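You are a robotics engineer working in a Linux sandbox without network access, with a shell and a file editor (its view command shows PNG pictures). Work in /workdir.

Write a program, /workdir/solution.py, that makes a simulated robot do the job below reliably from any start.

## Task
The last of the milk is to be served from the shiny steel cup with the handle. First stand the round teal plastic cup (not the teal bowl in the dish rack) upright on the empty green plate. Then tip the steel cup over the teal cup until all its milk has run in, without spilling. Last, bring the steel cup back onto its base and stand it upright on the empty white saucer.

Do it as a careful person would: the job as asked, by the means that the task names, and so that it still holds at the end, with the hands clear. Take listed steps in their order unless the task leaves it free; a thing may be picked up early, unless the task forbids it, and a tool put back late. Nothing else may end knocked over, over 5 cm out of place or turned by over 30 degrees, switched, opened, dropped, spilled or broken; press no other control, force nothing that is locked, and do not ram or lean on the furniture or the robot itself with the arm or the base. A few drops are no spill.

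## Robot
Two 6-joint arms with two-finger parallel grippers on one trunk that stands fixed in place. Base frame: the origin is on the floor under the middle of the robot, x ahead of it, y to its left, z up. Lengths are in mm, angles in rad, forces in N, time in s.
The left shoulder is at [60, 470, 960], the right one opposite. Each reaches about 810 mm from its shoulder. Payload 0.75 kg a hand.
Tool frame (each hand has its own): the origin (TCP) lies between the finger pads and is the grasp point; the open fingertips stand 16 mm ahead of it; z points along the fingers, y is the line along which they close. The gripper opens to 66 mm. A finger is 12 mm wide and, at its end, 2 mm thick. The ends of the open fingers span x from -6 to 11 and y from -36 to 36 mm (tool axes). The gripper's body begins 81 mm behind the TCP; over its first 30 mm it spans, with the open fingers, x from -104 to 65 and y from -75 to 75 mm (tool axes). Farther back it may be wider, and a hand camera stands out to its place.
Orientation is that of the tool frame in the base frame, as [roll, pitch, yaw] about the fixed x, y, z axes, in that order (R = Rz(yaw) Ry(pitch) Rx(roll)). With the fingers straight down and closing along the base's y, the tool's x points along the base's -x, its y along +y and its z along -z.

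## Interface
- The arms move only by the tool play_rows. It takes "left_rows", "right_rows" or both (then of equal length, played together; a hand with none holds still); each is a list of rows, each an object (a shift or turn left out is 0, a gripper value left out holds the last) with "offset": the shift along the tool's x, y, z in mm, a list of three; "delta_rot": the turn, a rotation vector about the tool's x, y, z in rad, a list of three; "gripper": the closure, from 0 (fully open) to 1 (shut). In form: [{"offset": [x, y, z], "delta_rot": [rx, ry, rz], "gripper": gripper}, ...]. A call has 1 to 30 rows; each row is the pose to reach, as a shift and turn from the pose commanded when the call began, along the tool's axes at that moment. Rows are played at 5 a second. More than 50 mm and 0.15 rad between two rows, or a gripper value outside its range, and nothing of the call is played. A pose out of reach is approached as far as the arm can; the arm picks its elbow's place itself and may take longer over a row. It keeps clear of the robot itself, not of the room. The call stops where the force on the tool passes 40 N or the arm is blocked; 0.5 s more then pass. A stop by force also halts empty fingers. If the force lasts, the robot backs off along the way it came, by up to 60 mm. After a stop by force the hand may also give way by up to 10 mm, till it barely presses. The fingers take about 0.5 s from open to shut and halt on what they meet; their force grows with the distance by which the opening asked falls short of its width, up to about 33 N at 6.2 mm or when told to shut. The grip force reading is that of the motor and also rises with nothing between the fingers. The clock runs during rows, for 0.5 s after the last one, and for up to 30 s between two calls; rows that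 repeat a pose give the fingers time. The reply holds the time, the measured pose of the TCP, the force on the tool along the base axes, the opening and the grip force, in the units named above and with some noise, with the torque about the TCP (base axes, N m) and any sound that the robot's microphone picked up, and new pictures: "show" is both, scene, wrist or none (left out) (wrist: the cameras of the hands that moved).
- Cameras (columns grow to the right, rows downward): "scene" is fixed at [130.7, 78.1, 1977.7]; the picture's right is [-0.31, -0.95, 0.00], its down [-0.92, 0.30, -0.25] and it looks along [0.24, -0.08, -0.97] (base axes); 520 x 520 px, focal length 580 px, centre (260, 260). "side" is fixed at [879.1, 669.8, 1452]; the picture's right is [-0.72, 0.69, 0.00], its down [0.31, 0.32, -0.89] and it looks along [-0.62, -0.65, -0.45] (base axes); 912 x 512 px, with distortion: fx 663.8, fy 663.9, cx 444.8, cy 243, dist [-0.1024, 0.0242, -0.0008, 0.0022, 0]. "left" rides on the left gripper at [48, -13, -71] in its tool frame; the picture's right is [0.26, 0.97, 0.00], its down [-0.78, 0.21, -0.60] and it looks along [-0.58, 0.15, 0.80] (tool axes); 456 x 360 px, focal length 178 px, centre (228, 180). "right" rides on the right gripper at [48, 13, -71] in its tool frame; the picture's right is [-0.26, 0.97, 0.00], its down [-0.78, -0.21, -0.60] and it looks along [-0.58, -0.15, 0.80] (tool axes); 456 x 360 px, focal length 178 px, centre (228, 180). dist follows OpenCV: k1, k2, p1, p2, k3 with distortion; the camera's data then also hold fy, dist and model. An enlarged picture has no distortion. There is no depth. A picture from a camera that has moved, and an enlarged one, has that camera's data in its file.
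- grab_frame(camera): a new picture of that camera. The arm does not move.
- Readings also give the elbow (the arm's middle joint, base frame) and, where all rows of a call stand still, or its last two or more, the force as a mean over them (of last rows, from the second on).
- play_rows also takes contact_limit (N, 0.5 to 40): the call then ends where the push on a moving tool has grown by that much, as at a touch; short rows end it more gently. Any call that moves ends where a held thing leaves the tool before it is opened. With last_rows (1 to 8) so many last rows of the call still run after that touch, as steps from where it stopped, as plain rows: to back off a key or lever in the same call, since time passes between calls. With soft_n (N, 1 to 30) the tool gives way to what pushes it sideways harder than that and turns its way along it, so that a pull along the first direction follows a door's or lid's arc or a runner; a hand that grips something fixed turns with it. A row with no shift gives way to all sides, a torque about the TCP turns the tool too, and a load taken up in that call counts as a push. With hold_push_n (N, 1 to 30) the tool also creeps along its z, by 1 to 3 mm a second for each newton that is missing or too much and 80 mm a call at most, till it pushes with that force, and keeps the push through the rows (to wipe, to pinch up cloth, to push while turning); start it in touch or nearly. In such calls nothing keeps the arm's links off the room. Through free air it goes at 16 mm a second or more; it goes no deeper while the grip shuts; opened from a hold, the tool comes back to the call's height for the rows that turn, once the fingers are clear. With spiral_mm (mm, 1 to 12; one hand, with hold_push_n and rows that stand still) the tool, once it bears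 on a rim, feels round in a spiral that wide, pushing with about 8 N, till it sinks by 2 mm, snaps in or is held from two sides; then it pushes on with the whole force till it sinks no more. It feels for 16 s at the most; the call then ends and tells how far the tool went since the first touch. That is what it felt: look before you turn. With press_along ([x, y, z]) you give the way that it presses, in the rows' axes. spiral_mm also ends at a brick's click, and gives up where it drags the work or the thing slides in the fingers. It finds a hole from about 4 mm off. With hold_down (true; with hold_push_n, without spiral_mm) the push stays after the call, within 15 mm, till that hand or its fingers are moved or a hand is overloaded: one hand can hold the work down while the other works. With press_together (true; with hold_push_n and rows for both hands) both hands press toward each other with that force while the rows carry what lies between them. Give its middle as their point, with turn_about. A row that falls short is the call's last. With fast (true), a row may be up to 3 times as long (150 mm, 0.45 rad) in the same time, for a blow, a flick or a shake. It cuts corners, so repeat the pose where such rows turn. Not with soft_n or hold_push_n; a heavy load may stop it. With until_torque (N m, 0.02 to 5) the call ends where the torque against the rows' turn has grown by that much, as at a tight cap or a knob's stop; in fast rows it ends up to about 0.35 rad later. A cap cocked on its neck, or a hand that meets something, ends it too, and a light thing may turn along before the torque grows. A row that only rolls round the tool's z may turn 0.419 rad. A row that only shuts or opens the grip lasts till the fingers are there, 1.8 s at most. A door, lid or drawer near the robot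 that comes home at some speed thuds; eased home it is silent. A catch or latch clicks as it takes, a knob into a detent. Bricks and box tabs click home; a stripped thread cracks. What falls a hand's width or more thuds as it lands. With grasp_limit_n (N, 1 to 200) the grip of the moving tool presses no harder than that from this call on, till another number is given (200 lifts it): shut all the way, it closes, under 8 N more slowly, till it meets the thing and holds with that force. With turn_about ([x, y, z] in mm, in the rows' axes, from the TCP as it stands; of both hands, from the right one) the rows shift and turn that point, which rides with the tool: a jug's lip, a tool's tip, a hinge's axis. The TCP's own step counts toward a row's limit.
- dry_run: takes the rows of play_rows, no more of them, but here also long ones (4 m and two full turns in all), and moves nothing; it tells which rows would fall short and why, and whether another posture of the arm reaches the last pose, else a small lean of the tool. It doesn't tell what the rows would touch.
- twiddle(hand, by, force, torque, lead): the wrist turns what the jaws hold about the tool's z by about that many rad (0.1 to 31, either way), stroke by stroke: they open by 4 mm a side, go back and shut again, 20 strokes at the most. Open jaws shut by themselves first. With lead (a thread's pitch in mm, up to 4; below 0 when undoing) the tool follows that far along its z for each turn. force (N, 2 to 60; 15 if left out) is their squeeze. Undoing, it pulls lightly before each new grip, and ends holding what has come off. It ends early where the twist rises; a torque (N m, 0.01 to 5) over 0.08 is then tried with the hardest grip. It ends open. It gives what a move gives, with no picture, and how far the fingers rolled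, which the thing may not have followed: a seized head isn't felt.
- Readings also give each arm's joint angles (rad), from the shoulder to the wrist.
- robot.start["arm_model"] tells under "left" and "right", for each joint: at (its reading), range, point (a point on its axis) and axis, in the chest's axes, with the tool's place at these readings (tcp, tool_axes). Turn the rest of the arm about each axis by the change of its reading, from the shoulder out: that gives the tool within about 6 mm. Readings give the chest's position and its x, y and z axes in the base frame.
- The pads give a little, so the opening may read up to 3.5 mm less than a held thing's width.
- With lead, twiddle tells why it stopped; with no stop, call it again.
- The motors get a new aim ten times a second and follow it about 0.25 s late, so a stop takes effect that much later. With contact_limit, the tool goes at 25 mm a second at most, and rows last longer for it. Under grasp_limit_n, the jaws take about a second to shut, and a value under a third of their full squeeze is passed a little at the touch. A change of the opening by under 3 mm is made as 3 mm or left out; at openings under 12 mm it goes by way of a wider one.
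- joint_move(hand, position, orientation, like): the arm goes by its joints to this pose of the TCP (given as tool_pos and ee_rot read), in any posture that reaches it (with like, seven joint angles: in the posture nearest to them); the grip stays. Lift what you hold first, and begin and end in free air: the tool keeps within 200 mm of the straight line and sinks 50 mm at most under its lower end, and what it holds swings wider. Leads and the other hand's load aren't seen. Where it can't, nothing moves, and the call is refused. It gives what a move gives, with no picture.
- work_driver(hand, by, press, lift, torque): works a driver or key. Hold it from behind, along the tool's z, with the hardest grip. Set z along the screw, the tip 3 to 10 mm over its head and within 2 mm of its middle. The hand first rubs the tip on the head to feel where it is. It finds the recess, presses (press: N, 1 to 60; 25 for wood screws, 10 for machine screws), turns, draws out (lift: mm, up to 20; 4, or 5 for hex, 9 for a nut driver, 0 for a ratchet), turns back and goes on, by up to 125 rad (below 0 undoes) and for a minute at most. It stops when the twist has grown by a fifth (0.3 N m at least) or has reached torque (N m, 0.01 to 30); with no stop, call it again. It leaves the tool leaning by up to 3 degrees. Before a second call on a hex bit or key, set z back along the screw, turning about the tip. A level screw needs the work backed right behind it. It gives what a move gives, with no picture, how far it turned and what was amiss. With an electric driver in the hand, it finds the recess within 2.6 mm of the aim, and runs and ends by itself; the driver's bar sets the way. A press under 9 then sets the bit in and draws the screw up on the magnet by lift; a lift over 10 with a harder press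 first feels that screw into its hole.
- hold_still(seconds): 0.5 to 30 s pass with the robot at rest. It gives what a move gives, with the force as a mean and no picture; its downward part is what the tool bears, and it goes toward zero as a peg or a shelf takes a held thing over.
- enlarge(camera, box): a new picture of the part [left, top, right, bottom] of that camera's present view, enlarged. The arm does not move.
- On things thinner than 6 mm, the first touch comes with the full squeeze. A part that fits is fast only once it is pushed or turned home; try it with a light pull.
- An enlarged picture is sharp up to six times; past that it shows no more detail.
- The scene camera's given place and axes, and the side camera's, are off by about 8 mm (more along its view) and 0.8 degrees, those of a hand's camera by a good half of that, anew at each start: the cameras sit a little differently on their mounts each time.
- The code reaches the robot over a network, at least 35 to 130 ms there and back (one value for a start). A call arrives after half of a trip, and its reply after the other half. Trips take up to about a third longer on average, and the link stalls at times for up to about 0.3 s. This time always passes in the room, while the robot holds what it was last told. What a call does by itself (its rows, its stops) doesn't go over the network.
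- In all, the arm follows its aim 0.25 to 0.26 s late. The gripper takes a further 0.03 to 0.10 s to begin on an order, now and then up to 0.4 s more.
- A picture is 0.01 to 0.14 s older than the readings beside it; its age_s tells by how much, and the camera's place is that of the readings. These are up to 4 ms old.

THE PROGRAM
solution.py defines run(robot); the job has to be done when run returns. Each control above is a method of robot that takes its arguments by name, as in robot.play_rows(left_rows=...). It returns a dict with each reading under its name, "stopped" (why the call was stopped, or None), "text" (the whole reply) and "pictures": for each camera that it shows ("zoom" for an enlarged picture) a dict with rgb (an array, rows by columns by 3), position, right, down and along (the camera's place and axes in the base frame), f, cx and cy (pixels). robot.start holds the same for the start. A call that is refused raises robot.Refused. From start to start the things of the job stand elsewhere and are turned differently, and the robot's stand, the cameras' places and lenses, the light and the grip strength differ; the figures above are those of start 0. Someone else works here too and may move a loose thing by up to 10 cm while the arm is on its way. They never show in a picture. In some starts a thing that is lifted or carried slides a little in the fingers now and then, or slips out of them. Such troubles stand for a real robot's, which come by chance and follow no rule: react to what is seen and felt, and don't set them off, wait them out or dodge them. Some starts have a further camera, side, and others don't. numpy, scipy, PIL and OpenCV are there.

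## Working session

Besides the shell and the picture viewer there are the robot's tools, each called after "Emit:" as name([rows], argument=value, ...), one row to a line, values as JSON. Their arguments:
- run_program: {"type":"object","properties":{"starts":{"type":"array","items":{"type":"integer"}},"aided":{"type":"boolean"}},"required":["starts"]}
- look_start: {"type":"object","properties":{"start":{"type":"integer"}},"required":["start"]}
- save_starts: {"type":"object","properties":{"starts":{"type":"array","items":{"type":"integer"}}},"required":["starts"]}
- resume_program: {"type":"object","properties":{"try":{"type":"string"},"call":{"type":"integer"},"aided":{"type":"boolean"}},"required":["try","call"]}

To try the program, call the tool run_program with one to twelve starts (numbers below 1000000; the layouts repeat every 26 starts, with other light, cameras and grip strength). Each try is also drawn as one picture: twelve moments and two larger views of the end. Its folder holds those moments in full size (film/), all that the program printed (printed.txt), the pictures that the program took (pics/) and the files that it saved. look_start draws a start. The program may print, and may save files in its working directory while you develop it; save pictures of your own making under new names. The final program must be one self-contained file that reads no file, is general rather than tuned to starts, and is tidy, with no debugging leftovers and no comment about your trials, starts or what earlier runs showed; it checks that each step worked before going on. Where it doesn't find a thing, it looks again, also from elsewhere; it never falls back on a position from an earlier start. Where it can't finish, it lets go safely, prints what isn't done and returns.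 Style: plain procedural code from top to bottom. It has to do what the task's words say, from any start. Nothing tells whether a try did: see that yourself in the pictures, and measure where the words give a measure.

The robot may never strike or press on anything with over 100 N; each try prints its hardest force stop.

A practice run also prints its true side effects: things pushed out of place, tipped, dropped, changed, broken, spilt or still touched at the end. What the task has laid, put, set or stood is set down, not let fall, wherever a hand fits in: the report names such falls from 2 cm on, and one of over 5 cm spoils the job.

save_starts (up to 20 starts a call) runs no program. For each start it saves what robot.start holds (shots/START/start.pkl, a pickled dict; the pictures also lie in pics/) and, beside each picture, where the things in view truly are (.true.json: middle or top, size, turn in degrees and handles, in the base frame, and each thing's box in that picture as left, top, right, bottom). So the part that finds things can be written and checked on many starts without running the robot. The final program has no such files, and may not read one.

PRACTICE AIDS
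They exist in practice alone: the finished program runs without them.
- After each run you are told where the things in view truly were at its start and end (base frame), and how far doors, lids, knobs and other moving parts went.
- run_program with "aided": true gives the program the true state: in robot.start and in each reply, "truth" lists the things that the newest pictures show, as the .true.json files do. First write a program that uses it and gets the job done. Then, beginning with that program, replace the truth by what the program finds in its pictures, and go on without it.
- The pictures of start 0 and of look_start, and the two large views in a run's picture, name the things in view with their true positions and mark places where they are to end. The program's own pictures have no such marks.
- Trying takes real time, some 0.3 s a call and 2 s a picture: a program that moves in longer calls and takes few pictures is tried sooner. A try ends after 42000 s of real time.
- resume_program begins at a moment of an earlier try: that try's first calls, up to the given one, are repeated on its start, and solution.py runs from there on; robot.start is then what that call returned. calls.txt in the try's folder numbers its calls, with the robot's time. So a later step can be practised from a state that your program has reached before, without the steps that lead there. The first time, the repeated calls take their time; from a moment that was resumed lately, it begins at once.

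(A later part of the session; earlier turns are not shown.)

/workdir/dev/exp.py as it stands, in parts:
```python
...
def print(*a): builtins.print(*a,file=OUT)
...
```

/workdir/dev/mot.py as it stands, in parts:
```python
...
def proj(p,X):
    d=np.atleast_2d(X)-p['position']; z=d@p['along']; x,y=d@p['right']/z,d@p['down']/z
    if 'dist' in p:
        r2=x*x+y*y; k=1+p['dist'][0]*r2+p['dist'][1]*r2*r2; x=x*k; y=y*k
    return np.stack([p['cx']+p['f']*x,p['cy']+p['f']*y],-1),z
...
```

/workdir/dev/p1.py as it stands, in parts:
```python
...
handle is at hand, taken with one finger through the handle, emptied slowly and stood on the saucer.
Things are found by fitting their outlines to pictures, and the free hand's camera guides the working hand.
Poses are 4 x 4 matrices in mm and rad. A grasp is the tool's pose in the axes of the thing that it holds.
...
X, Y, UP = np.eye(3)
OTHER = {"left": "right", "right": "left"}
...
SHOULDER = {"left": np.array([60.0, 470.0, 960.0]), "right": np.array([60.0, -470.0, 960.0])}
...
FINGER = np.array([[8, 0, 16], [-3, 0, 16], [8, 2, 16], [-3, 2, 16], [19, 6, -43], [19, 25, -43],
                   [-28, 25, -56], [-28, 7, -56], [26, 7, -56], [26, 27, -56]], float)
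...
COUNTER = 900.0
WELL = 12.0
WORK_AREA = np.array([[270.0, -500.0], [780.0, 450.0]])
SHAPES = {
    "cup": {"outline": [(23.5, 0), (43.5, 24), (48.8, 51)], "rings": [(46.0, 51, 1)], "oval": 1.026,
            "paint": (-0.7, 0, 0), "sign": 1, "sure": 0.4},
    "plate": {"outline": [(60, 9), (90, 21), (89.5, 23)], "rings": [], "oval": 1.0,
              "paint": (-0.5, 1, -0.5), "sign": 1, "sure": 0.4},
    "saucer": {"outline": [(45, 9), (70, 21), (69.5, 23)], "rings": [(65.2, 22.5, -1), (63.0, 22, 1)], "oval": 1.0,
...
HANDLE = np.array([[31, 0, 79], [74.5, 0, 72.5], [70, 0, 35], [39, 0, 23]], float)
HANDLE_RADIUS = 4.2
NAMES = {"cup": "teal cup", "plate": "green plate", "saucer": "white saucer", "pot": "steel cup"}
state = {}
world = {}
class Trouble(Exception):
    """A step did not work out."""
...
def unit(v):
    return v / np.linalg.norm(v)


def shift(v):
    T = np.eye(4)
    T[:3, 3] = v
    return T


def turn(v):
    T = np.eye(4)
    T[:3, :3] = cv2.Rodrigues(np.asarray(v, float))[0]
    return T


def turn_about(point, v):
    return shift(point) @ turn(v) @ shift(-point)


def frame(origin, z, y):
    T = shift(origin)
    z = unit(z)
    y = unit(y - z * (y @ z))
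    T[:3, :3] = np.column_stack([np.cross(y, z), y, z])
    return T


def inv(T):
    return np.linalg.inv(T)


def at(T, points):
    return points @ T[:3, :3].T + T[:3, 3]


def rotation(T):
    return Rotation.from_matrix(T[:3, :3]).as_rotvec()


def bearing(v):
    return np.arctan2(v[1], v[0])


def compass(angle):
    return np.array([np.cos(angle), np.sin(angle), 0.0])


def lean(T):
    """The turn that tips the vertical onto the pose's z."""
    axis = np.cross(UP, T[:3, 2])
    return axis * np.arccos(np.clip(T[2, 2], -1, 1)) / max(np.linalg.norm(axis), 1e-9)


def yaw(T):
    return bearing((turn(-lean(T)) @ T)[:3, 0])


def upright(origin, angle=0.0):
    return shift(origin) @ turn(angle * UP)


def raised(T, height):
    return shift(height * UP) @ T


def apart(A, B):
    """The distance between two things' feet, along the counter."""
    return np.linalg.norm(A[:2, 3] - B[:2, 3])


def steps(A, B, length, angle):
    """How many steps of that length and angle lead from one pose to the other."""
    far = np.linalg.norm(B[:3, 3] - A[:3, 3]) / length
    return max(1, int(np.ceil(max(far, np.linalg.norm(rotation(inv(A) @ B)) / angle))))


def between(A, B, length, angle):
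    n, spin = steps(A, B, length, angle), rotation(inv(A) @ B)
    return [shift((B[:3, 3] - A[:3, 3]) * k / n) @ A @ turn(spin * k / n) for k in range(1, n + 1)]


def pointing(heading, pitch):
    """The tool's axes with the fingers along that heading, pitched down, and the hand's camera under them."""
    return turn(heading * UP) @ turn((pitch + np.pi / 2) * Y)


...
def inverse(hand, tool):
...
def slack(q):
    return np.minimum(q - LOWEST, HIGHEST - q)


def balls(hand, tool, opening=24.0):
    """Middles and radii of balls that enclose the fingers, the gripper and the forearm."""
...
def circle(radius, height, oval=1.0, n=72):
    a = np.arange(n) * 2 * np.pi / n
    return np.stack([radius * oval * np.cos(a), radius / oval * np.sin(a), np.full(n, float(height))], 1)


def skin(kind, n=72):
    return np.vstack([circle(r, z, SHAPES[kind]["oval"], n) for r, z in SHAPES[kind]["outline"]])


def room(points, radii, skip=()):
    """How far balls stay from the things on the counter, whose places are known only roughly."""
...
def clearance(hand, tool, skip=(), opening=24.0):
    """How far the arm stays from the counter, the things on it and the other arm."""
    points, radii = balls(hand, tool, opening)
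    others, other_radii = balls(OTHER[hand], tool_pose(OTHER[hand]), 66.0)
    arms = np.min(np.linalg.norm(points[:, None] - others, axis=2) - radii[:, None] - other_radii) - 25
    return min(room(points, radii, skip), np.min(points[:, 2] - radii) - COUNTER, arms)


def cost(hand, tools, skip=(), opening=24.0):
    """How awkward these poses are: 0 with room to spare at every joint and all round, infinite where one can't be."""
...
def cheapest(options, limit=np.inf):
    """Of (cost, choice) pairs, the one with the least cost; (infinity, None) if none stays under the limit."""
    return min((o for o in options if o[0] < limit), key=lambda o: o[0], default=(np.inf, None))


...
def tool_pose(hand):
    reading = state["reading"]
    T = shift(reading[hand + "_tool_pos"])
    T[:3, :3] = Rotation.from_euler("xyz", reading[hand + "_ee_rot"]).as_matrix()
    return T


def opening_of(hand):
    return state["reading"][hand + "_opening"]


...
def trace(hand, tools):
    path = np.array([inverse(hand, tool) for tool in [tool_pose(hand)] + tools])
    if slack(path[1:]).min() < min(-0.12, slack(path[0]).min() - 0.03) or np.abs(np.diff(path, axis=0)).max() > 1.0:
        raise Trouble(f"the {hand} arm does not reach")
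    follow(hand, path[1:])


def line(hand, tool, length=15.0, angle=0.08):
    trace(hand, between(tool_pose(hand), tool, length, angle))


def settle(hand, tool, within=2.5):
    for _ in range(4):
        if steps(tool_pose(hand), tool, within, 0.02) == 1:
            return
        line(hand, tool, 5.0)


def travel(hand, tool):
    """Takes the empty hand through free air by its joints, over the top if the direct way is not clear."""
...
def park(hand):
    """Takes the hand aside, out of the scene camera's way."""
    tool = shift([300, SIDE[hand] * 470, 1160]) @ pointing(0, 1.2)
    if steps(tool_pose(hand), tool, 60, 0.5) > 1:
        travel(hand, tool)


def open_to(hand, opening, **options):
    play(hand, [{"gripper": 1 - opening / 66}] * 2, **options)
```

```bash
cd /workdir; cat > dev/p2.py <<'EOF'

# ---------------------------------------------------------------- pictures

def project(picture, points):
    d = points - picture["position"]
    depth = np.maximum(d @ picture["along"], 1.0)
    return np.stack([picture["cx"] + picture["f"] * (d @ picture["right"]) / depth,
                     picture["cy"] + picture["f"] * (d @ picture["down"]) / depth], -1)


def pixels_per_mm(picture, point):
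    return picture["f"] / max((point - picture["position"]) @ picture["along"], 1.0)


def moved_camera(picture, T):
    axes = {name: T[:3, :3] @ picture[name] for name in ("right", "down", "along")}
    return dict(picture, position=at(T, np.asarray(picture["position"])), **axes)


def lens(camera):
    """The camera's data as it stands now."""
    return state["lens"][camera] if camera == "scene" else moved_camera(state["lens"][camera], tool_pose(camera))


def middle(kind, T):
    return at(T, SHAPES[kind]["outline"][-1][1] / 2 * UP)


def blot(picture, points):
    hull = cv2.convexHull(np.clip(project(picture, points), -9999, 9999).astype(np.int32))
    cv2.fillConvexPoly(picture["mask"], hull, 0)
    cv2.polylines(picture["mask"], [hull], True, 0, int(picture["f"] / 45) % 30 + 1)


def snap(camera, around, radius=None):
    """A picture, enlarged to that radius round a point if one is given. Its mask is 0 where the robot is in the way."""
    view = lens(camera)
    if radius is None:
        picture = state["robot"].grab_frame(camera=camera)["pictures"][camera]
    else:
        size = np.array(view["rgb"].shape[1::-1])
        uv = project(view, around + radius * np.vstack([circle(np.cos(a), np.sin(a), n=8) for a in (-1.2, -0.6, 0, 0.6, 1.2)]))
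        low, high = np.clip(uv.min(0), 0, size).astype(int), np.clip(uv.max(0), 0, size).astype(int)
        if np.min(high - low) < 20:
            return None
        picture = state["robot"].enlarge(camera=camera, box=low.tolist() + high.tolist())["pictures"]["zoom"]
    picture = dict(picture, position=view["position"], mask=np.ones(picture["rgb"].shape[:2], np.float32))
    for hand in SIDE:
        if hand == camera:
            for s in (-1, 1):
                blot(picture, at(tool_pose(hand), (FINGER + opening_of(hand) / 2 * Y) * [1, s, 1]))
            continue
        for point, r in zip(*balls(hand, tool_pose(hand), opening_of(hand))):
            if 60 < (point - view["position"]) @ view["along"] < (around - view["position"]) @ view["along"] + 20:
                centre = np.clip(project(picture, point), -9999, 9999).astype(int).tolist()
                cv2.circle(picture["mask"], centre, int(r * pixels_per_mm(picture, point)), 0, -1)
    return picture


def sample(image, uv):
    grid = uv.reshape(-1, uv.shape[-2], 2).astype(np.float32)
    values = cv2.remap(image, grid[..., 0], grid[..., 1], cv2.INTER_LINEAR, borderMode=cv2.BORDER_CONSTANT)
    return values.reshape(uv.shape[:-1] + image.shape[2:])


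def visible(picture, uv):
    inside = np.all((uv > 3) & (uv < np.array(picture["mask"].shape[::-1]) - 4), axis=-1)
    return inside & (sample(picture["mask"], uv) > 0.5)


def tint(kind, picture, blur):
    if (kind, blur) not in picture:
        mix = np.log(picture["rgb"].astype(np.float32) + 20) @ np.float32(SHAPES[kind]["paint"])
        picture[kind, blur] = cv2.GaussianBlur(mix, (0, 0), blur)
    return picture[kind, blur]


def slopes(kind, picture, scale):
    """The directions in which the picture's tint rises, as vectors of length 1 where an edge is clear."""
    blur = max(0.7, 2 ** (round(2 * np.log2(0.8 * scale)) / 2))
    if (kind, blur, "slopes") not in picture:
        image = tint(kind, picture, blur)
        g = np.dstack([cv2.Sobel(image, cv2.CV_32F, 1, 0), cv2.Sobel(image, cv2.CV_32F, 0, 1)]) * np.float32(blur / 8)
        g /= np.sqrt((g * g).sum(2, keepdims=True) + np.float32(0.012 ** 2))
        picture[kind, blur, "slopes"] = g * picture["mask"][..., None]
    return picture[kind, blur, "slopes"]


# ---------------------------------------------------------------- fitting a thing's edges to a picture

def pieces(line_3d, line_2d, n, sign):
    s = np.r_[0, np.cumsum(np.linalg.norm(np.diff(line_2d, axis=0), axis=1))]
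    points = np.stack([np.interp(np.linspace(0, s[-1], n + 1), s, line_3d[:, i]) for i in range(3)], 1)
    return np.column_stack([points[:-1], points[1:], np.full(n, sign)])


def body_edges(kind, T, picture):
    """A thing's outline and rings as the camera sees them: rows of start, end (in its own axes) and sign."""
    shape, body = SHAPES[kind], skin(kind)
    uv = project(picture, at(T, body))
    order = cv2.convexHull(uv.astype(np.float32), returnPoints=False).ravel()
    order = np.r_[order, order[0]]
    edges = [pieces(body[order], uv[order], 120, shape["sign"])]
    for radius, height, sign in shape["rings"]:
        if at(inv(T), picture["position"])[2] > height + 8:
            ring = circle(radius, height, shape["oval"])[np.r_[0, 71:-1:-1]]
            edges.append(pieces(ring, project(picture, at(T, ring)), 60, sign))
    return np.vstack(edges)


def handle_edges(T, picture):
    eye, edges = at(inv(T), picture["position"]), []
    radii, heights = np.array(SHAPES["pot"]["outline"]).T
    for a, b in zip(HANDLE[:-1], HANDLE[1:]):
        side = HANDLE_RADIUS * unit(np.cross(b - a, a - eye))
        n = int(np.linalg.norm(np.cross(b - a, unit(a - eye))) / 3) + 1
        for s in (side, -side):
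            points = a + s + np.linspace(0.1, 0.9, n + 1)[:, None] * (b - a)
            ray = points[:-1, None] + np.arange(3, 140, 4)[:, None] * unit(eye - a)
            inside = np.hypot(ray[..., 0], ray[..., 1]) < np.interp(ray[..., 2], heights, radii, left=0, right=0)
            edges.append(np.column_stack([points[:-1], points[1:], np.zeros(n)])[~inside.any(1)])
    return np.vstack(edges)


def all_edges(kind, T, picture, handle):
    edges = body_edges(kind, T, picture)
    return np.vstack([edges, handle_edges(T, picture)]) if kind == "pot" and handle else edges


def laid_out(edges, T, picture):
    """The edges' middles in the room, and their runs and outward normals in the picture."""
    a, b = at(T, edges[:, :3]), at(T, edges[:, 3:6])
    run = project(picture, b) - project(picture, a)
    return (a + b) / 2, run, run[:, ::-1] * [1, -1] / np.maximum(np.linalg.norm(run, axis=1), 1e-6)[:, None]


def agreement(kind, edges, T, picture, shifts=np.zeros((1, 3))):
    """For each shift of the thing and each edge, how well the picture has an edge there: -1 to 1."""
    points, _, normal = laid_out(edges, T, picture)
    g = sample(slopes(kind, picture, pixels_per_mm(picture, T[:3, 3])), project(picture, shifts[:, None] + points))
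    inward = -g[..., 0] * normal[:, 0] - g[..., 1] * normal[:, 1]
    across = g[..., 0] * normal[:, 1] - g[..., 1] * normal[:, 0]
    return np.where(edges[:, 6] == 0, inward ** 2 - across ** 2, edges[:, 6] * inward * np.abs(inward))


def quality(kind, T, picture, handle):
    edges = all_edges(kind, T, picture, handle)
    seen = visible(picture, project(picture, laid_out(edges, T, picture)[0]))
    return agreement(kind, edges, T, picture).sum() / max(seen.sum(), 0.55 * len(edges))


def coloured(kind, T, picture):
    """Whether the picture has the thing's colour just inside its outline."""
    uv = project(picture, at(T, body_edges(kind, T, picture)[:120, :3]))
    uv = uv.mean(0) + (0.92 if kind == "cup" else 0.75) * (uv - uv.mean(0))
    r, g, b = sample(picture["rgb"], uv)[visible(picture, uv)].T + 10.0
    grey = np.maximum(np.maximum(r, g), b) < 1.4 * np.minimum(np.minimum(r, g), b)
    right = {"cup": (g > 1.35 * r) & (b > 1.35 * r) & (b > 0.85 * g), "plate": (g > 1.15 * r) & (g > 1.15 * b),
             "saucer": grey & (g > 140), "pot": grey}[kind]
    return len(right) > 25 and right.mean() > 0.55


def likely(kind, T, picture, shifts, count, handle):
    """The few shifts of a pose that fit the picture best, as (score, pose)."""
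    score = agreement(kind, all_edges(kind, T, picture, handle)[::2], T, picture, shifts).mean(1)
    found = []
    for _ in range(count):
        i = np.argmax(score)
        found.append((score[i], shift(shifts[i]) @ T))
        score[np.linalg.norm(shifts - shifts[i], axis=1) < 9] = -1
    return found


def edge_offsets(kind, picture, uv, run, normal, sign, reach):
    """How far along its normal the picture's edge lies from each piece, and how strong it is."""
    s = np.arange(-np.ceil(reach) - 1, np.ceil(reach) + 1.1, 0.5)
    across = uv[:, None] + s[:, None] * normal[:, None]
    profile = sum(sample(tint(kind, picture, 0.7), across + k * run[:, None]) for k in (-0.33, 0, 0.33)) / 3
    usable = visible(picture, across[:, [0, -1]]).all(1)[:, None]
    fall = cv2.blur((profile[:, :-2] - profile[:, 2:]) * usable, (1, 5)) * usable
    g = np.where(sign[:, None] == 0, np.abs(fall), np.maximum(fall * sign[:, None], 0))
    peak = g[:, 1:-1] * ((g[:, 1:-1] >= g[:, :-2]) & (g[:, 1:-1] > g[:, 2:]))
    i, k = np.arange(len(uv)), np.argmax(peak * np.exp(-(s[2:-2] / reach) ** 2), 1)
    left, centre, right = g[i, k], g[i, k + 1], g[i, k + 2]
    return s[k + 2] + 0.25 * np.clip((right - left) / np.maximum(2 * centre - left - right, 1e-6), -1, 1), peak[i, k]


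def refine(kind, start, picture, handle, depth, tilt):
    """Draws a pose onto the picture's edges; depth (mm) and tilt (rad) say how far it may be off in these."""
    pivot = middle(kind, start)
    scale, ray = pixels_per_mm(picture, pivot), unit(pivot - picture["position"])
    prior = np.zeros((6, 6))
    prior[:3, :3] = np.eye(3) / 30 ** 2 + np.outer(ray, ray) / depth ** 2
    prior[3:, 3:] = (np.eye(3) - 0.8 * np.outer(start[:3, 2], start[:3, 2])) / tilt ** 2
    x, T = np.zeros(6), start
    for reach in np.maximum(scale * np.array([4, 3, 2, 1.5, 1.2, 1.2]), 1.5):
        edges = all_edges(kind, T, picture, handle)
        points, run, normal = laid_out(edges, T, picture)
        uv = project(picture, points)
        offset, strength = edge_offsets(kind, picture, uv, run, normal, edges[:, 6], reach)
        nudges = [axis + 0 * points for axis in np.eye(3)] + [np.cross(axis, points - pivot - x[:3]) for axis in np.eye(3)]
        J = np.column_stack([((project(picture, points + 0.001 * d) - uv) * normal).sum(1) / 0.001 for d in nudges])
        dx = np.zeros(6)
        for _ in range(4):
            w = strength / (strength + 0.04) / (1 + ((offset - J @ dx) / (0.35 * reach)) ** 2) ** 2 / max(scale, 1) ** 2
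            dx = np.linalg.solve(J.T @ (w[:, None] * J) + prior, J.T @ (w * offset) - prior @ x)
        x += dx
        T = shift(x[:3]) @ turn_about(pivot, x[3:]) @ start
    return T


def with_handle(T, picture):
    """The pot's pose turned about its axis till the handle fits, or None if no handle stands out."""
    angles, score = np.radians(np.arange(0, 360, 3.0)), []
    for angle in angles:
        turned = T @ turn(angle * UP)
        edges = handle_edges(turned, picture)
        score.append(agreement("pot", edges, turned, picture).sum() / np.sqrt(len(edges) + 20) if len(edges) else 0)
    best = np.argmax(score)
    rival = np.max(np.array(score)[np.cos(angles - angles[best]) < np.cos(0.5)])
    return T @ turn(angles[best] * UP) if score[best] > max(1.3, 1.2 * rival) else None


def fit(kind, guess, picture, reach, turned, tilt):
    """The best pose within reach of a guess and its quality. turned: the guess's turn about its axis can be trusted."""
    pivot = middle(kind, guess)
    ray = unit(pivot - picture["position"])
    grid = np.arange(-reach, reach + 0.1, max(1.6, reach / 25, 1.1 / pixels_per_mm(picture, pivot)))
    depths = np.linspace(-0.7, 0.7, 5 if reach > 25 else 3) * min(reach, 40) if reach > 12 else [0]
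    shifts = np.stack(np.meshgrid(grid, grid, depths), -1).reshape(-1, 3) @ frame(pivot, ray, picture["down"])[:3, :3].T
    starts = [T for _, T in likely(kind, guess, picture, shifts, 4, turned)]
    if kind == "cup" and not turned:
        starts = [T @ turn(angle * UP) for T in starts[:2] for angle in (0, 1.05, 2.1)]
    poses = [refine(kind, T, picture, turned, min(reach, 20) ** 2 / 20, tilt) for T in starts]
    score, T = max(((quality(kind, T, picture, turned), T) for T in poses), key=lambda p: p[0])
    if kind == "pot" and not turned and score > 0.6 * SHAPES[kind]["sure"]:
        handled = with_handle(T, picture)
        if handled is None:
            return 0.0, T
        T = refine(kind, handled, picture, True, 10, tilt)
        score = quality(kind, T, picture, True)
    return score * coloured(kind, T, picture), T


def sight(camera, kind, guess, reach, turned=False, tilt=0.06, behind=()):
    """The pose of a thing near a guess as this camera sees it, or None. behind: (kind, pose) of what may hide it."""
    centre = middle(kind, guess)
    picture = snap(camera, centre, {"cup": 58, "plate": 92, "saucer": 72, "pot": 88}[kind] + reach)
    if picture is None:
        return None
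    for other, T in behind:
        blot(picture, at(T, skin(other, 24)))
    score, T = fit(kind, guess, picture, reach, turned, tilt)
    return T if score > SHAPES[kind]["sure"] else None


def search(camera, kind, low, high):
    """Looks for an upright thing anywhere between two corners on the counter; its pose or None."""
    picture = snap(camera, np.r_[(low + high) / 2, COUNTER])
    tile, heights = (160, [0]) if camera == "scene" else (70, [-22, 0, 22])
    found = []
    for x in np.arange(low[0] + tile / 2, high[0] + tile / 2, tile):
        for y in np.arange(low[1] + tile / 2, high[1] + tile / 2, tile):
            T = upright([x, y, COUNTER])
            scale = pixels_per_mm(picture, T[:3, 3])
            if scale < 2 and visible(picture, project(picture, at(T, circle(0.6 * tile, 30, n=8)))).any():
                grid = np.arange(-tile / 2, tile / 2, max(2.0, 1.1 / scale))
                found += likely(kind, T, picture, np.stack(np.meshgrid(grid, grid, heights), -1).reshape(-1, 3), 3, False)
    tried = []
    for score, T in sorted(found, key=lambda f: -f[0])[:25]:
        if len(tried) < 4 and score > 0.12 and coloured(kind, T, picture) and all(apart(T, t) > 30 for t in tried):
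            tried.append(T)
            T = sight(camera, kind, T, 20, tilt=0.03 if camera == "scene" else 0.06)
            if T is not None:
                return T
    return None


def calibrate(hand):
    """Finds where the hand's camera truly sits, from its fingertips, seen against two different backgrounds."""
    shots = []
    for tool in (shift([380, SIDE[hand] * 350, 1110]) @ pointing(-0.4 * SIDE[hand], 1.45), None):
        park(hand) if tool is None else travel(hand, tool)
        shots.append(state["robot"].enlarge(camera=hand, box=[114, 90, 342, 270])["pictures"]["zoom"])
    view = moved_camera(shots[1], inv(tool_pose(hand)))
    bright = cv2.GaussianBlur(np.maximum(shots[0]["rgb"], shots[1]["rgb"]).max(2).astype(np.float32), (0, 0), 0.7)
    rows, columns = np.indices(bright.shape)
    A, b, half = np.zeros((3, 3)), np.zeros(3), opening_of(hand) / 2
    for s in (-1, 1):
        tip, beyond = project(view, np.array([[11, s * (half + 1), 16], [12, s * (half + 0.5), 16]]))
        near = np.hypot(columns - tip[0], rows - tip[1]) < 0.22 * view["f"]
        dark, light = np.percentile(bright[near], [4, 70])
        blob = ((bright < dark + 0.35 * (light - dark)) & near).astype(np.uint8)
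        count, labels, stats, _ = cv2.connectedComponentsWithStats(cv2.morphologyEx(blob, cv2.MORPH_OPEN, np.ones((3, 3))))
        if count < 2:
            return
        finger = np.argwhere(labels == 1 + np.argmax(stats[1:, 4]))[:, ::-1]
        out = finger @ unit(beyond - tip)
        u, v = (finger[out > out.max() - 1].mean(0) - [view["cx"], view["cy"]]) / view["f"]
        ray = unit(view["along"] + u * view["right"] + v * view["down"])
        across = np.eye(3) - np.outer(ray, ray)
        A, b = A + across, b + across @ [7.7, s * (half + 0.45), 16.2]
    position = np.linalg.solve(A, b)
    if np.linalg.norm(position - view["position"]) < 15:
        state["lens"][hand]["position"] = position


# ---------------------------------------------------------------- knowing where things are

def note(kind, T):
    """Remembers a thing as standing upright where it was seen, on the counter or in a dish."""
    dishes = [dish for dish in ("plate", "saucer") if kind in ("cup", "pot") and dish in world]
    height = COUNTER + WELL * any(apart(T, world[dish]) < 60 for dish in dishes)
    world[kind] = upright([T[0, 3], T[1, 3], height], yaw(T))


def looking(axes, point, distance):
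    """The tool pose with these axes from which its camera sees a point at that distance, clear of the fingers."""
    tool = shift(point - axes[:3, 3]) @ axes
    return tool @ shift(-np.array([48 - 0.19 * distance, 0, -71 + 0.98 * distance]))


def overlook(point):
    """Brings a hand's camera over a point of the counter, and tells which."""
    options = [(cost(hand, [tool], opening=66.0) + 1.2 - pitch + np.linalg.norm(point - SHOULDER[hand]) / 500, (hand, tool))
               for hand in SIDE for pitch in (0.65, 0.8, 0.95, 1.1, 1.2)
               for tool in [looking(pointing(bearing(point - SHOULDER[hand]), pitch), point, 310)]]
    choice = cheapest(options)[1]
    if choice is None:
        return None
    travel(*choice)
    return choice[0]


def find(kind):
    """Looks for a thing where it last was, then all over the scene picture, then with the hands' cameras."""
    T = sight("scene", kind, world[kind], 25, tilt=0.03) if kind in world else None
    if T is None:
        T = search("scene", kind, *WORK_AREA)
    spots = [world[kind][:2, 3]] if kind in world else []
    for spot in spots + [(600, 100), (600, -200), (380, 220), (380, -220), (700, 150), (700, -300)]:
        hand = overlook(np.r_[spot, COUNTER + 30]) if T is None else None
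        if hand:
            T = search(hand, kind, np.maximum(np.array(spot) - 210, WORK_AREA[0]), np.minimum(np.array(spot) + 210, WORK_AREA[1]))
            park(hand)
    if T is None:
        raise Trouble(f"the {NAMES[kind]} is not to be seen standing on the counter")
    note(kind, T)


def stands_on(kind, dish):
    return apart(world[kind], world[dish]) < {"cup": 30, "pot": 18}[kind]

EOF
cat > dev/p3.py <<'EOF'

# ---------------------------------------------------------------- grasps and plans

def rim_grip(kind, around, slant, flip):
    """One finger inside the wall and one outside; slant leans the hand along the wall for a longer reach."""
    (low_r, low_z), (top_r, top_z) = SHAPES[kind]["outline"][-2:]
    out, along = compass(around), compass(around + np.pi / 2)
    down = unit((low_r - top_r) * out + (low_z - top_z) * UP)
    depth, a = 22 - 7 * abs(slant), abs(slant)
    back = 5.5 * np.cos(a) + (depth + 5.5 * np.sin(a)) * np.tan(a + 0.29)
    front = 5.5 * np.cos(a) + max(depth * np.tan(0.29 - a), 0)
    radius = (top_r + np.sqrt(max(top_r ** 2 - (back + front) ** 2 / 4, 0))) / 2 - 1
    tip = top_z * UP + radius * out + depth * down + np.sign(slant) * (back - front) / 2 * along
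    grasp = frame(tip, np.cos(slant) * down + np.sin(slant) * along, flip * np.cross(down, along))
    return {"kind": kind, "grasp": grasp @ shift([-2.5, 0, -16]), "way": (depth + 22) * down, "opening": 30.0,
            "handle": False, "cost": 0.8 * slant ** 2}


def handle_grip(side, swing):
    """One finger through the handle, the other outside its upright bar. Side 1 has the pot to the hand's right."""
    fingers = np.cos(0.54) * compass(side * (swing - np.pi / 2)) - np.sin(0.54) * UP
    grasp = frame(np.array([73.0, 0, 52.8]), fingers, np.cross(HANDLE[1] - HANDLE[2], fingers))
    return {"kind": "pot", "grasp": grasp @ shift([-1.8, 0, -1.0]), "way": 40 * fingers, "opening": 22.0,
            "handle": True, "side": side, "cost": 4 * (swing + 0.1) ** 2}


def approach(grip, thing):
    """The tool's poses on its way in: for a look from afar, for a close look, at the ready and in the grasp."""
    tool = thing @ grip["grasp"]
    ready = thing @ shift(-grip["way"]) @ grip["grasp"]
    close = raised(ready @ shift(-15 * UP), 25)
    return [looking(tool, middle(grip["kind"], thing), 215), close, ready, tool]


def taking_cost(hand, grip, thing):
    tools = approach(grip, thing)
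    if grip["handle"] and inverse(hand, tools[-1])[3] * grip["side"] < 0:
        return np.inf
    skip = (grip["kind"], "handle") if grip["handle"] else (grip["kind"],)
    return grip["cost"] + cost(hand, tools, skip, grip["opening"])


def own(grip):
    return ("pot", "handle") if grip["kind"] == "pot" else ("cup",)


def holding_cost(hand, grip, things):
    """The cost of holding the thing in these poses."""
    tools = [T @ grip["grasp"] for T in things]
    if grip["handle"] and any(inverse(hand, tool)[3] * grip["side"] < 0 for tool in tools):
        return np.inf
    return cost(hand, tools, own(grip), grip["opening"])


def best_stand(hand, grip, place):
    """The cost and the pose of the thing when it is stood at that place, turned as suits the arm."""
    now = yaw(world[grip["kind"]]) - bearing(world[grip["kind"]][:3, 3] - SHOULDER[hand])
    spots = [(swing, upright(place, now + swing + bearing(place - SHOULDER[hand]))) for swing in np.radians(np.arange(-180, 180, 12))]
    return cheapest((holding_cost(hand, grip, [T, raised(T, 45)]) + (0 if grip["handle"] else 0.2 * swing ** 2), T)
                    for swing, T in spots if grip["handle"] or abs(swing) < 1.6)


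def tipped(grasp, cup, heading, tilt, gap):
    """The pot's pose with its lip a little past the cup's middle and its lowest point that gap above the cup's rim."""
    T = turn(-tilt * Y)
    T = turn((heading - bearing((T @ grasp)[:3, 2])) * UP) @ T
    place = cup + 8 * np.cross(UP, T[:3, 1]) - at(T, np.array([-29.0, 0, 85]))
    place[2] = cup[2] + 51 + gap - at(T, skin("pot", 24))[:, 2].min()
    return shift(place) @ T


def pour_poses(grip, cup, heading):
    return [tipped(grip["grasp"], cup, heading, np.radians(tilt), gap) for tilt, gap in ((0, 25), (45, 25), (70, 8), (95, 8), (122, 8))]


def best_pour(hand, grip, cup):
    """The cost of pouring, and the heading of the hand for it."""
    headings = bearing(cup - SHOULDER[hand]) + grip["side"] * np.radians(np.arange(16, 95, 8))
    return cheapest((holding_cost(hand, grip, pour_poses(grip, cup, heading)), heading) for heading in headings)


def serving_costs():
    """For each hand and each side of the handle, the cost of what is left to do once the pot is held."""
    costs = {}
    for hand in SIDE:
        for side in (1, -1):
            grip = handle_grip(side, -0.1)
            stand = best_stand(hand, grip, world["saucer"][:3, 3] + WELL * UP)[0]
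            costs[hand, side] = stand if state["poured"] else best_pour(hand, grip, world["cup"][:3, 3])[0] + min(stand, 6)
    return costs


def rim_options(kind):
    grips = [rim_grip(kind, around, slant, flip) for around in np.radians(np.arange(0, 360, 15))
             for slant in np.radians([0, 15, -15, 30, -30, 40, -40, 50, -50, 58, -58]) for flip in (1, -1)]
    options = [(taking_cost(hand, grip, world[kind]), hand, grip) for hand in SIDE for grip in grips
               if (world[kind] @ grip["grasp"])[2, 0] < 0.3]
    return sorted((o for o in options if o[0] < np.inf), key=lambda o: o[0])


def free_places(kind):
    """Places with room for the thing: where it is, and on the way from there to the middle of the work."""
    here = np.r_[world[kind][:2, 3], COUNTER]
    goals = [world["plate"][:3, 3], (world["plate"][:3, 3] + world["saucer"][:3, 3]) / 2, np.array([540, 0, COUNTER])]
    places = [here] + [here + unit(goal - here + 1e-6 * X) * d for goal in goals for d in (45, 90, 140, 220)]
    return [p for p in places if p[0] > 330 and room(p[None], 50, (kind, "handle") if kind == "pot" else (kind,)) > 8]


def turning_plan(later):
    """The cost, hand, grip and goal for moving the pot by its rim so that its handle can be taken afterwards."""
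    pot, goals = world.pop("pot"), []
    try:
        world["pot"] = pot
        for place in free_places("pot"):
            for swing in np.radians(np.arange(-168, 170, 12)):
                world["pot"] = goal = upright(place, yaw(pot) + swing)
                worth = min(later[hand, side] + min(taking_cost(hand, handle_grip(side, -0.1), goal),
                                                    8 - 3 * np.cos(yaw(goal) - bearing(place - SHOULDER[hand]) - side * 2.25))
                            for hand, side in later)
                if room(at(goal, HANDLE), HANDLE_RADIUS, ("pot", "handle")) > 8:
                    goals.append((worth + 0.15 * swing ** 2 + apart(goal, pot) / 400, goal))
    finally:
        world["pot"] = pot
    best = (np.inf, None)
    for bound, hand, grip, goal in sorted(((a + b, hand, grip, goal) for a, hand, grip in rim_options("pot")[:80]
                                           for b, goal in goals), key=lambda o: o[0]):
        if bound >= best[0]:
            break
        way = [raised(T, 15) for T in [pot] + between(pot, goal, 100, 0.6)]
        if slack(inverse(hand, goal @ grip["grasp"])).min() > 0:
            best = cheapest([best, (bound + holding_cost(hand, grip, way + [raised(goal, 45)]), (hand, grip, goal))])
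    return best


# ---------------------------------------------------------------- taking, carrying and putting down

def take(hand, grip):
    """Goes in by three looks, each nearer than the last, and closes the fingers."""
    kind, thing = grip["kind"], world[grip["kind"]]
    if opening_of(hand) < 60:
        open_to(hand, 66)
    travel(hand, approach(grip, thing)[0])
    seen = None
    for stage, (reach, tilt) in enumerate(((40, 0.06), (16, 0.03), (10, 0.02))):
        if stage == 2:
            open_to(hand, grip["opening"])
        if stage:
            state["way out"] = (hand, 0 * UP)
            line(hand, approach(grip, thing)[stage], 12)
            settle(hand, approach(grip, thing)[stage], 4)
        seen = sight(hand, kind, seen if stage else thing, reach, stage > 0, tilt)
        if seen is None or apart(seen, thing) > 45 or kind == "pot" and np.cos(yaw(seen) - yaw(thing)) < np.cos(0.45):
            if seen is not None:
                note(kind, seen)
            raise Trouble(f"the {NAMES[kind]} is not where it was")
        thing = seen if kind == "pot" else seen @ turn((yaw(thing) - yaw(seen)) * UP)
    ready, tool = approach(grip, thing)[2:]
    settle(hand, ready)
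    state["way out"] = (hand, -thing[:3, :3] @ grip["way"])
    line(hand, shift(0.3 * state["way out"][1]) @ tool, 7)
    line(hand, tool, 4)
    settle(hand, tool, 3.5)
    open_to(hand, 0, grasp_limit_n=14 if kind == "cup" else 200)
    tool = tool_pose(hand)
    thing = turn_about(tool[:3, 3], -lean(thing)) @ thing
    state["held"] = dict(grip, hand=hand, grasp=inv(thing) @ tool, level=thing[2, 3] - world[kind][2, 3])
    state["way out"] = None
    check_hold()


def check_hold():
    held = state["held"]
    if held["kind"] == "pot" and opening_of(held["hand"]) < (4.5 if held["handle"] else 0.8):
        raise Trouble("the steel cup is not in the fingers")


def held_pose():
    held = state["held"]
    return tool_pose(held["hand"]) @ inv(held["grasp"])


def carry(goal):
    """Takes what is held to a pose, as low over the counter as the things on it allow."""
    held, start = state["held"], held_pose()
    hand, grasp, level = held["hand"], held["grasp"], held["level"]
    body = np.vstack([skin(held["kind"], 12), HANDLE]) if held["kind"] == "pot" else skin("cup", 12)
    options = []
    for height in (16, 40, 60, 85, 115):
        first, last = (raised(T, max(COUNTER + level + height - T[2, 3], 0)) for T in (start, goal))
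        first = shift(first[:3, 3]) @ turn(yaw(first) * UP)
        way = [raised(T, -level) for T in between(first, last, 20, 0.15)]
        free = min(min(room(at(T, body), 0, own(held)), clearance(hand, T @ grasp, own(held))) for T in way)
        reached = min(slack(inverse(hand, raised(T, level) @ grasp)).min() for T in way) > -0.08
        options.append((height / 100 + max(12 - free, 0) if reached else np.inf, (first, last)))
    choice = cheapest(options, 9)[1]
    if choice is None:
        raise Trouble(f"there is no clear way for the {NAMES[held['kind']]}")
    line(hand, choice[0] @ grasp, 6)
    settle(hand, choice[0] @ grasp, 5)
    check_hold()
    trace(hand, [T @ grasp for T in between(held_pose(), choice[1], 14, 0.07) + between(choice[1], goal, 8, 0.05)])
    settle(hand, goal @ grasp, 4)
    check_hold()


def let_go():
    """Opens the fingers a little and draws the hand back the way it came."""
    held, state["held"] = state["held"], None
    state["way out"] = (held["hand"], -(tool_pose(held["hand"]) @ inv(held["grasp"]))[:3, :3] @ held["way"])
    open_to(held["hand"], held["opening"] + 2)
    back_off()


def back_off():
    (hand, way), state["way out"] = state["way out"], None
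    start = tool_pose(hand)
    out = shift(1.15 * way) @ start
    clear = shift(20 * unit(SHOULDER[hand] - out[:3, 3]) + 45 * UP) @ out
    trace(hand, between(start, out, 7, 0.1) + between(out, clear, 15, 0.1))
    open_to(hand, 66)


def put_down(spot):
    """Lowers what is held till the arm no longer sinks, so that it stands before the fingers open."""
    held = state["held"]
    hand, bottom = held["hand"], spot[2, 3] - (2 if held["kind"] == "cup" else 14)
    line(hand, raised(spot, 4) @ held["grasp"], 4)
    short = 0.0
    for _ in range(12):
        before = held_pose()[2, 3]
        if short > 5.5 or before < bottom:
            break
        line(hand, shift(-3 * UP) @ tool_pose(hand), 3)
        short = max(short + 2.3 - (before - held_pose()[2, 3]), 0)
    note(held["kind"], held_pose())
    let_go()


def put_aside():
    """Stands what is held on a free place of the counter."""
    held = state["held"]
    note(held["kind"], held_pose())
    places = [p + held["level"] * UP for p in free_places(held["kind"])]
    options = [(price + np.linalg.norm(T[:3, 3] - held_pose()[:3, 3]) / 200 + abs(T[1, 3]) / 150 * state["poured"], T)
               for price, T in (best_stand(held["hand"], held, p) for p in places) if T is not None]
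    spot = cheapest(options)[1]
    if spot is None:
        raise Trouble(f"there is no free place for the {NAMES[held['kind']]}")
    carry(raised(spot, 16))
    put_down(spot)


# ---------------------------------------------------------------- one hand's camera guides the other hand

def post_watch(things, point, away=np.zeros(3)):
    """Brings the free hand's camera to where it will see the held thing in these poses, if it can not along away."""
    held = state["held"]
    eye, options = OTHER[held["hand"]], []
    points, radii = map(np.concatenate, zip(*(balls(held["hand"], T @ held["grasp"]) for T in things)))
    for swing in np.radians(np.arange(-75, 76, 15)):
        for pitch, distance in ((0.7, 270), (0.9, 270), (0.7, 340), (0.9, 340), (0.6, 420)):
            heading = bearing(point - SHOULDER[eye]) + swing
            tool = looking(pointing(heading, pitch), point, distance)
            mine, my_radii = balls(eye, tool, 66.0)
            gap = np.min(np.linalg.norm(mine[:, None] - points, axis=2) - my_radii[:, None] - radii)
            ray = unit(at(tool, np.array([48.0, 0, -71])) - point)
            nearer = (points - point) @ ray > 30
            aside = np.linalg.norm(np.cross(points - point, ray), axis=1) - radii
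            hidden = np.sum(np.maximum(1 - aside[nearer] / 70, 0) ** 2) / len(things)
            if gap > 50:
                options.append((cost(eye, [tool], opening=66.0) + hidden + distance / 200 + max(compass(heading) @ away, 0), tool))
    tool = cheapest(options)[1]
    if tool is None:
        raise Trouble("the free hand finds no place to watch from")
    travel(eye, tool)
    return eye


def spot_base(eye, base):
    """What the held thing is to be brought over, as the watching camera sees it."""
    in_hand = [(state["held"]["kind"], held_pose())] if apart(held_pose(), world[base]) < 200 else []
    seen = sight(eye, base, world[base], 45, behind=[(kind, T) for kind, T in in_hand if (T[:3, 3] - world[base][:3, 3]) @ lens(eye)["along"] < 0])
    if seen is None:
        raise Trouble(f"the {NAMES[base]} is not where it was")
    return seen


def guide(eye, base, seen_base, place, reach):
    """Measures how the held thing lies to its base. Corrects the grasp, and returns the base's place for the holding arm."""
    held, thing = state["held"], held_pose()
    to_eye = shift(seen_base[:3, 3]) @ turn(lean(seen_base))
    seen = sight(eye, held["kind"], to_eye @ shift(-place) @ thing, reach, held["kind"] == "pot", 0.12)
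    if seen is None:
        raise Trouble(f"the {NAMES[held['kind']]} is not seen in the hand")
    if sight(eye, base, seen_base, 6, True, 0.02, [(held["kind"], seen)]) is None:
        raise Trouble(f"the {NAMES[base]} is not where it was")
    relative, tool = inv(to_eye) @ seen, tool_pose(held["hand"])
    if held["kind"] == "cup":
        relative = relative @ turn((yaw(thing) - yaw(relative)) * UP)
    thing = turn_about(tool[:3, 3], rotation(relative @ inv(thing))) @ thing
    held["grasp"] = inv(thing) @ tool
    return thing[:3, 3] - relative[:3, 3]


def stand_on(dish):
    """Stands what is held in the middle of a dish, and checks that it stays there."""
    held = state["held"]
    hand, kind = held["hand"], held["kind"]
    spot = best_stand(hand, held, world[dish][:3, 3] + WELL * UP)[1]
    if spot is None:
        raise Trouble(f"the {hand} arm does not reach the {NAMES[dish]}")
    eye = post_watch([spot, raised(spot, 30)], spot[:3, 3] + 35 * UP)
    seen_dish = spot_base(eye, dish)
    note(dish, seen_dish)
    place = world[dish][:3, 3] + held["level"] * UP
    carry(upright(place + 42 * UP, yaw(spot)))
    for reach in (40, 14, 14, 14, 14):
        place = guide(eye, dish, seen_dish, place, reach)
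        spot = upright(place + WELL * UP, yaw(spot))
        if steps(held_pose(), raised(spot, 14), 5, 0.06) == 1 and apart(held_pose(), spot) < 3.5:
            break
        line(hand, raised(spot, 14) @ held["grasp"], 6)
        settle(hand, raised(spot, 14) @ held["grasp"])
    put_down(spot)
    seen = sight(eye, kind, seen_dish @ upright(WELL * UP, yaw(spot) - yaw(seen_dish)), 25, kind == "pot")
    if seen is None or seen[:3, 2] @ seen_dish[:3, 2] < np.cos(0.2):
        raise Trouble(f"the {NAMES[kind]} is not seen upright on the {NAMES[dish]}")


# ---------------------------------------------------------------- the job

def tip(cup, heading, tilts, gaps):
    held = state["held"]
    trace(held["hand"], [tipped(held["grasp"], cup, heading, np.radians(tilt), gap) @ held["grasp"] for tilt, gap in zip(tilts, gaps)])
    check_hold()


def pour():
    """Tips the pot slowly and low over the cup, so that the milk does not splash, till well past where it is empty."""
    held = state["held"]
    hand, heading = held["hand"], best_pour(held["hand"], held, world["cup"][:3, 3])[1]
    if heading is None:
        raise Trouble(f"the {hand} arm does not reach the teal cup")
    poses = pour_poses(held, world["cup"][:3, 3], heading)
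    eye = post_watch(poses, world["cup"][:3, 3] + 75 * UP, np.cross(UP, poses[2][:3, 1]))
    seen_cup = spot_base(eye, "cup")
    note("cup", seen_cup)
    cup = world["cup"][:3, 3] + held["level"] * UP
    carry(tipped(held["grasp"], cup, heading, 0.0, 28))
    tilt, gap = 0, 28
    try:
        cup = guide(eye, "cup", seen_cup, cup, 40)
        for goal, goal_gap, rows in ((45, 22, 20), (56, 9, 8), (68, 8, 14), (80, 8, 22), (92, 8, 22), (106, 8, 20), (120, 8, 12)):
            tilts, gaps, tilt, gap = np.linspace(tilt, goal, rows + 1)[1:], np.linspace(gap, goal_gap, rows + 1)[1:], goal, goal_gap
            tip(cup, heading, tilts, gaps)
            cup = guide(eye, "cup", seen_cup, cup, 20)
            if tilt < 60 or tilt > 110:
                settle(hand, tipped(held["grasp"], cup, heading, np.radians(tilt), gap) @ held["grasp"], 3)
        state["reading"] = state["robot"].hold_still(seconds=4)
        state["poured"] = held_pose()[2, 2] < np.cos(np.radians(113))
    finally:
        if opening_of(hand) > 4.5:
            tilt = np.degrees(np.arccos(held_pose()[2, 2]))
            tip(cup, heading, np.r_[[tilt] * 4, np.linspace(tilt, 0, int(tilt / 4) + 2)], [18, 24] + [30] * 60)
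    if not state["poured"]:
        raise Trouble("the steel cup was not tipped far enough")


def cup_to_plate():
    options = [(price + best_stand(hand, grip, world["plate"][:3, 3] + WELL * UP)[0], (hand, grip))
               for price, hand, grip in rim_options("cup")[:40]]
    choice = cheapest(options)[1]
    if choice is None:
        raise Trouble("neither arm reaches both the teal cup and the green plate")
    take(*choice)
    stand_on("plate")


def serve():
    """Takes the pot by its handle, pours if that is still to do, and stands it on the saucer; or first turns it round."""
    later = serving_costs()
    price, choice = cheapest((later[hand, side] + taking_cost(hand, handle_grip(side, swing), world["pot"]), (hand, handle_grip(side, swing)))
                             for hand, side in later for swing in (-0.36, -0.23, -0.1, 0.03, 0.16))
    if price > min(later.values()) + 1.0:
        turning_price, turning = turning_plan(later)
        if turning_price + 1.0 + state["turns"] < price:
            hand, grip, goal = turning
            take(hand, grip)
            goal = raised(goal, state["held"]["level"])
            carry(raised(goal, 16))
            put_down(goal)
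            state["turns"] += 1
            return
    if choice is None:
        raise Trouble("neither arm can take the steel cup and do the rest with it")
    take(*choice)
    if not state["poured"]:
        pour()
    stand_on("saucer")


def clear_hands():
    """Puts down what is still held and takes both hands away from the things."""
    if state["held"]:
        try:
            check_hold()
            put_aside()
        except Trouble:
            if state["held"]:
                let_go()
    if state["way out"]:
        back_off()
    for hand in SIDE:
        park(hand)


def run(robot):
    state.update(robot=robot, reading=robot.start, held=None, poured=False, turns=0, drift={hand: np.zeros(6) for hand in SIDE})
    state["way out"] = None
    state["lens"] = {hand: moved_camera(robot.start["pictures"][hand], inv(tool_pose(hand))) for hand in SIDE}
    state["lens"]["scene"] = robot.start["pictures"]["scene"]
    world.clear()
    for hand in SIDE:
        calibrate(hand)
    for _ in range(12):
        try:
            clear_hands()
            for kind in ("plate", "saucer", "cup", "pot"):
                find(kind)
            if not stands_on("cup", "plate"):
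                cup_to_plate()
            elif not state["poured"] or not stands_on("pot", "saucer"):
                serve()
            else:
                print("Done: the milk is in the teal cup on the green plate, and the steel cup stands on the saucer.")
                return
        except (Trouble, robot.Refused) as trouble:
            print("Trying again, because", trouble)
    clear_hands()
    print("Not done")
EOF
cat dev/p1.py dev/p2.py dev/p3.py > dev/prog.py; python3 -c "import ast;ast.parse(open('dev/prog.py').read())"; wc -l dev/prog.py
```

```text
1104 dev/prog.py
```

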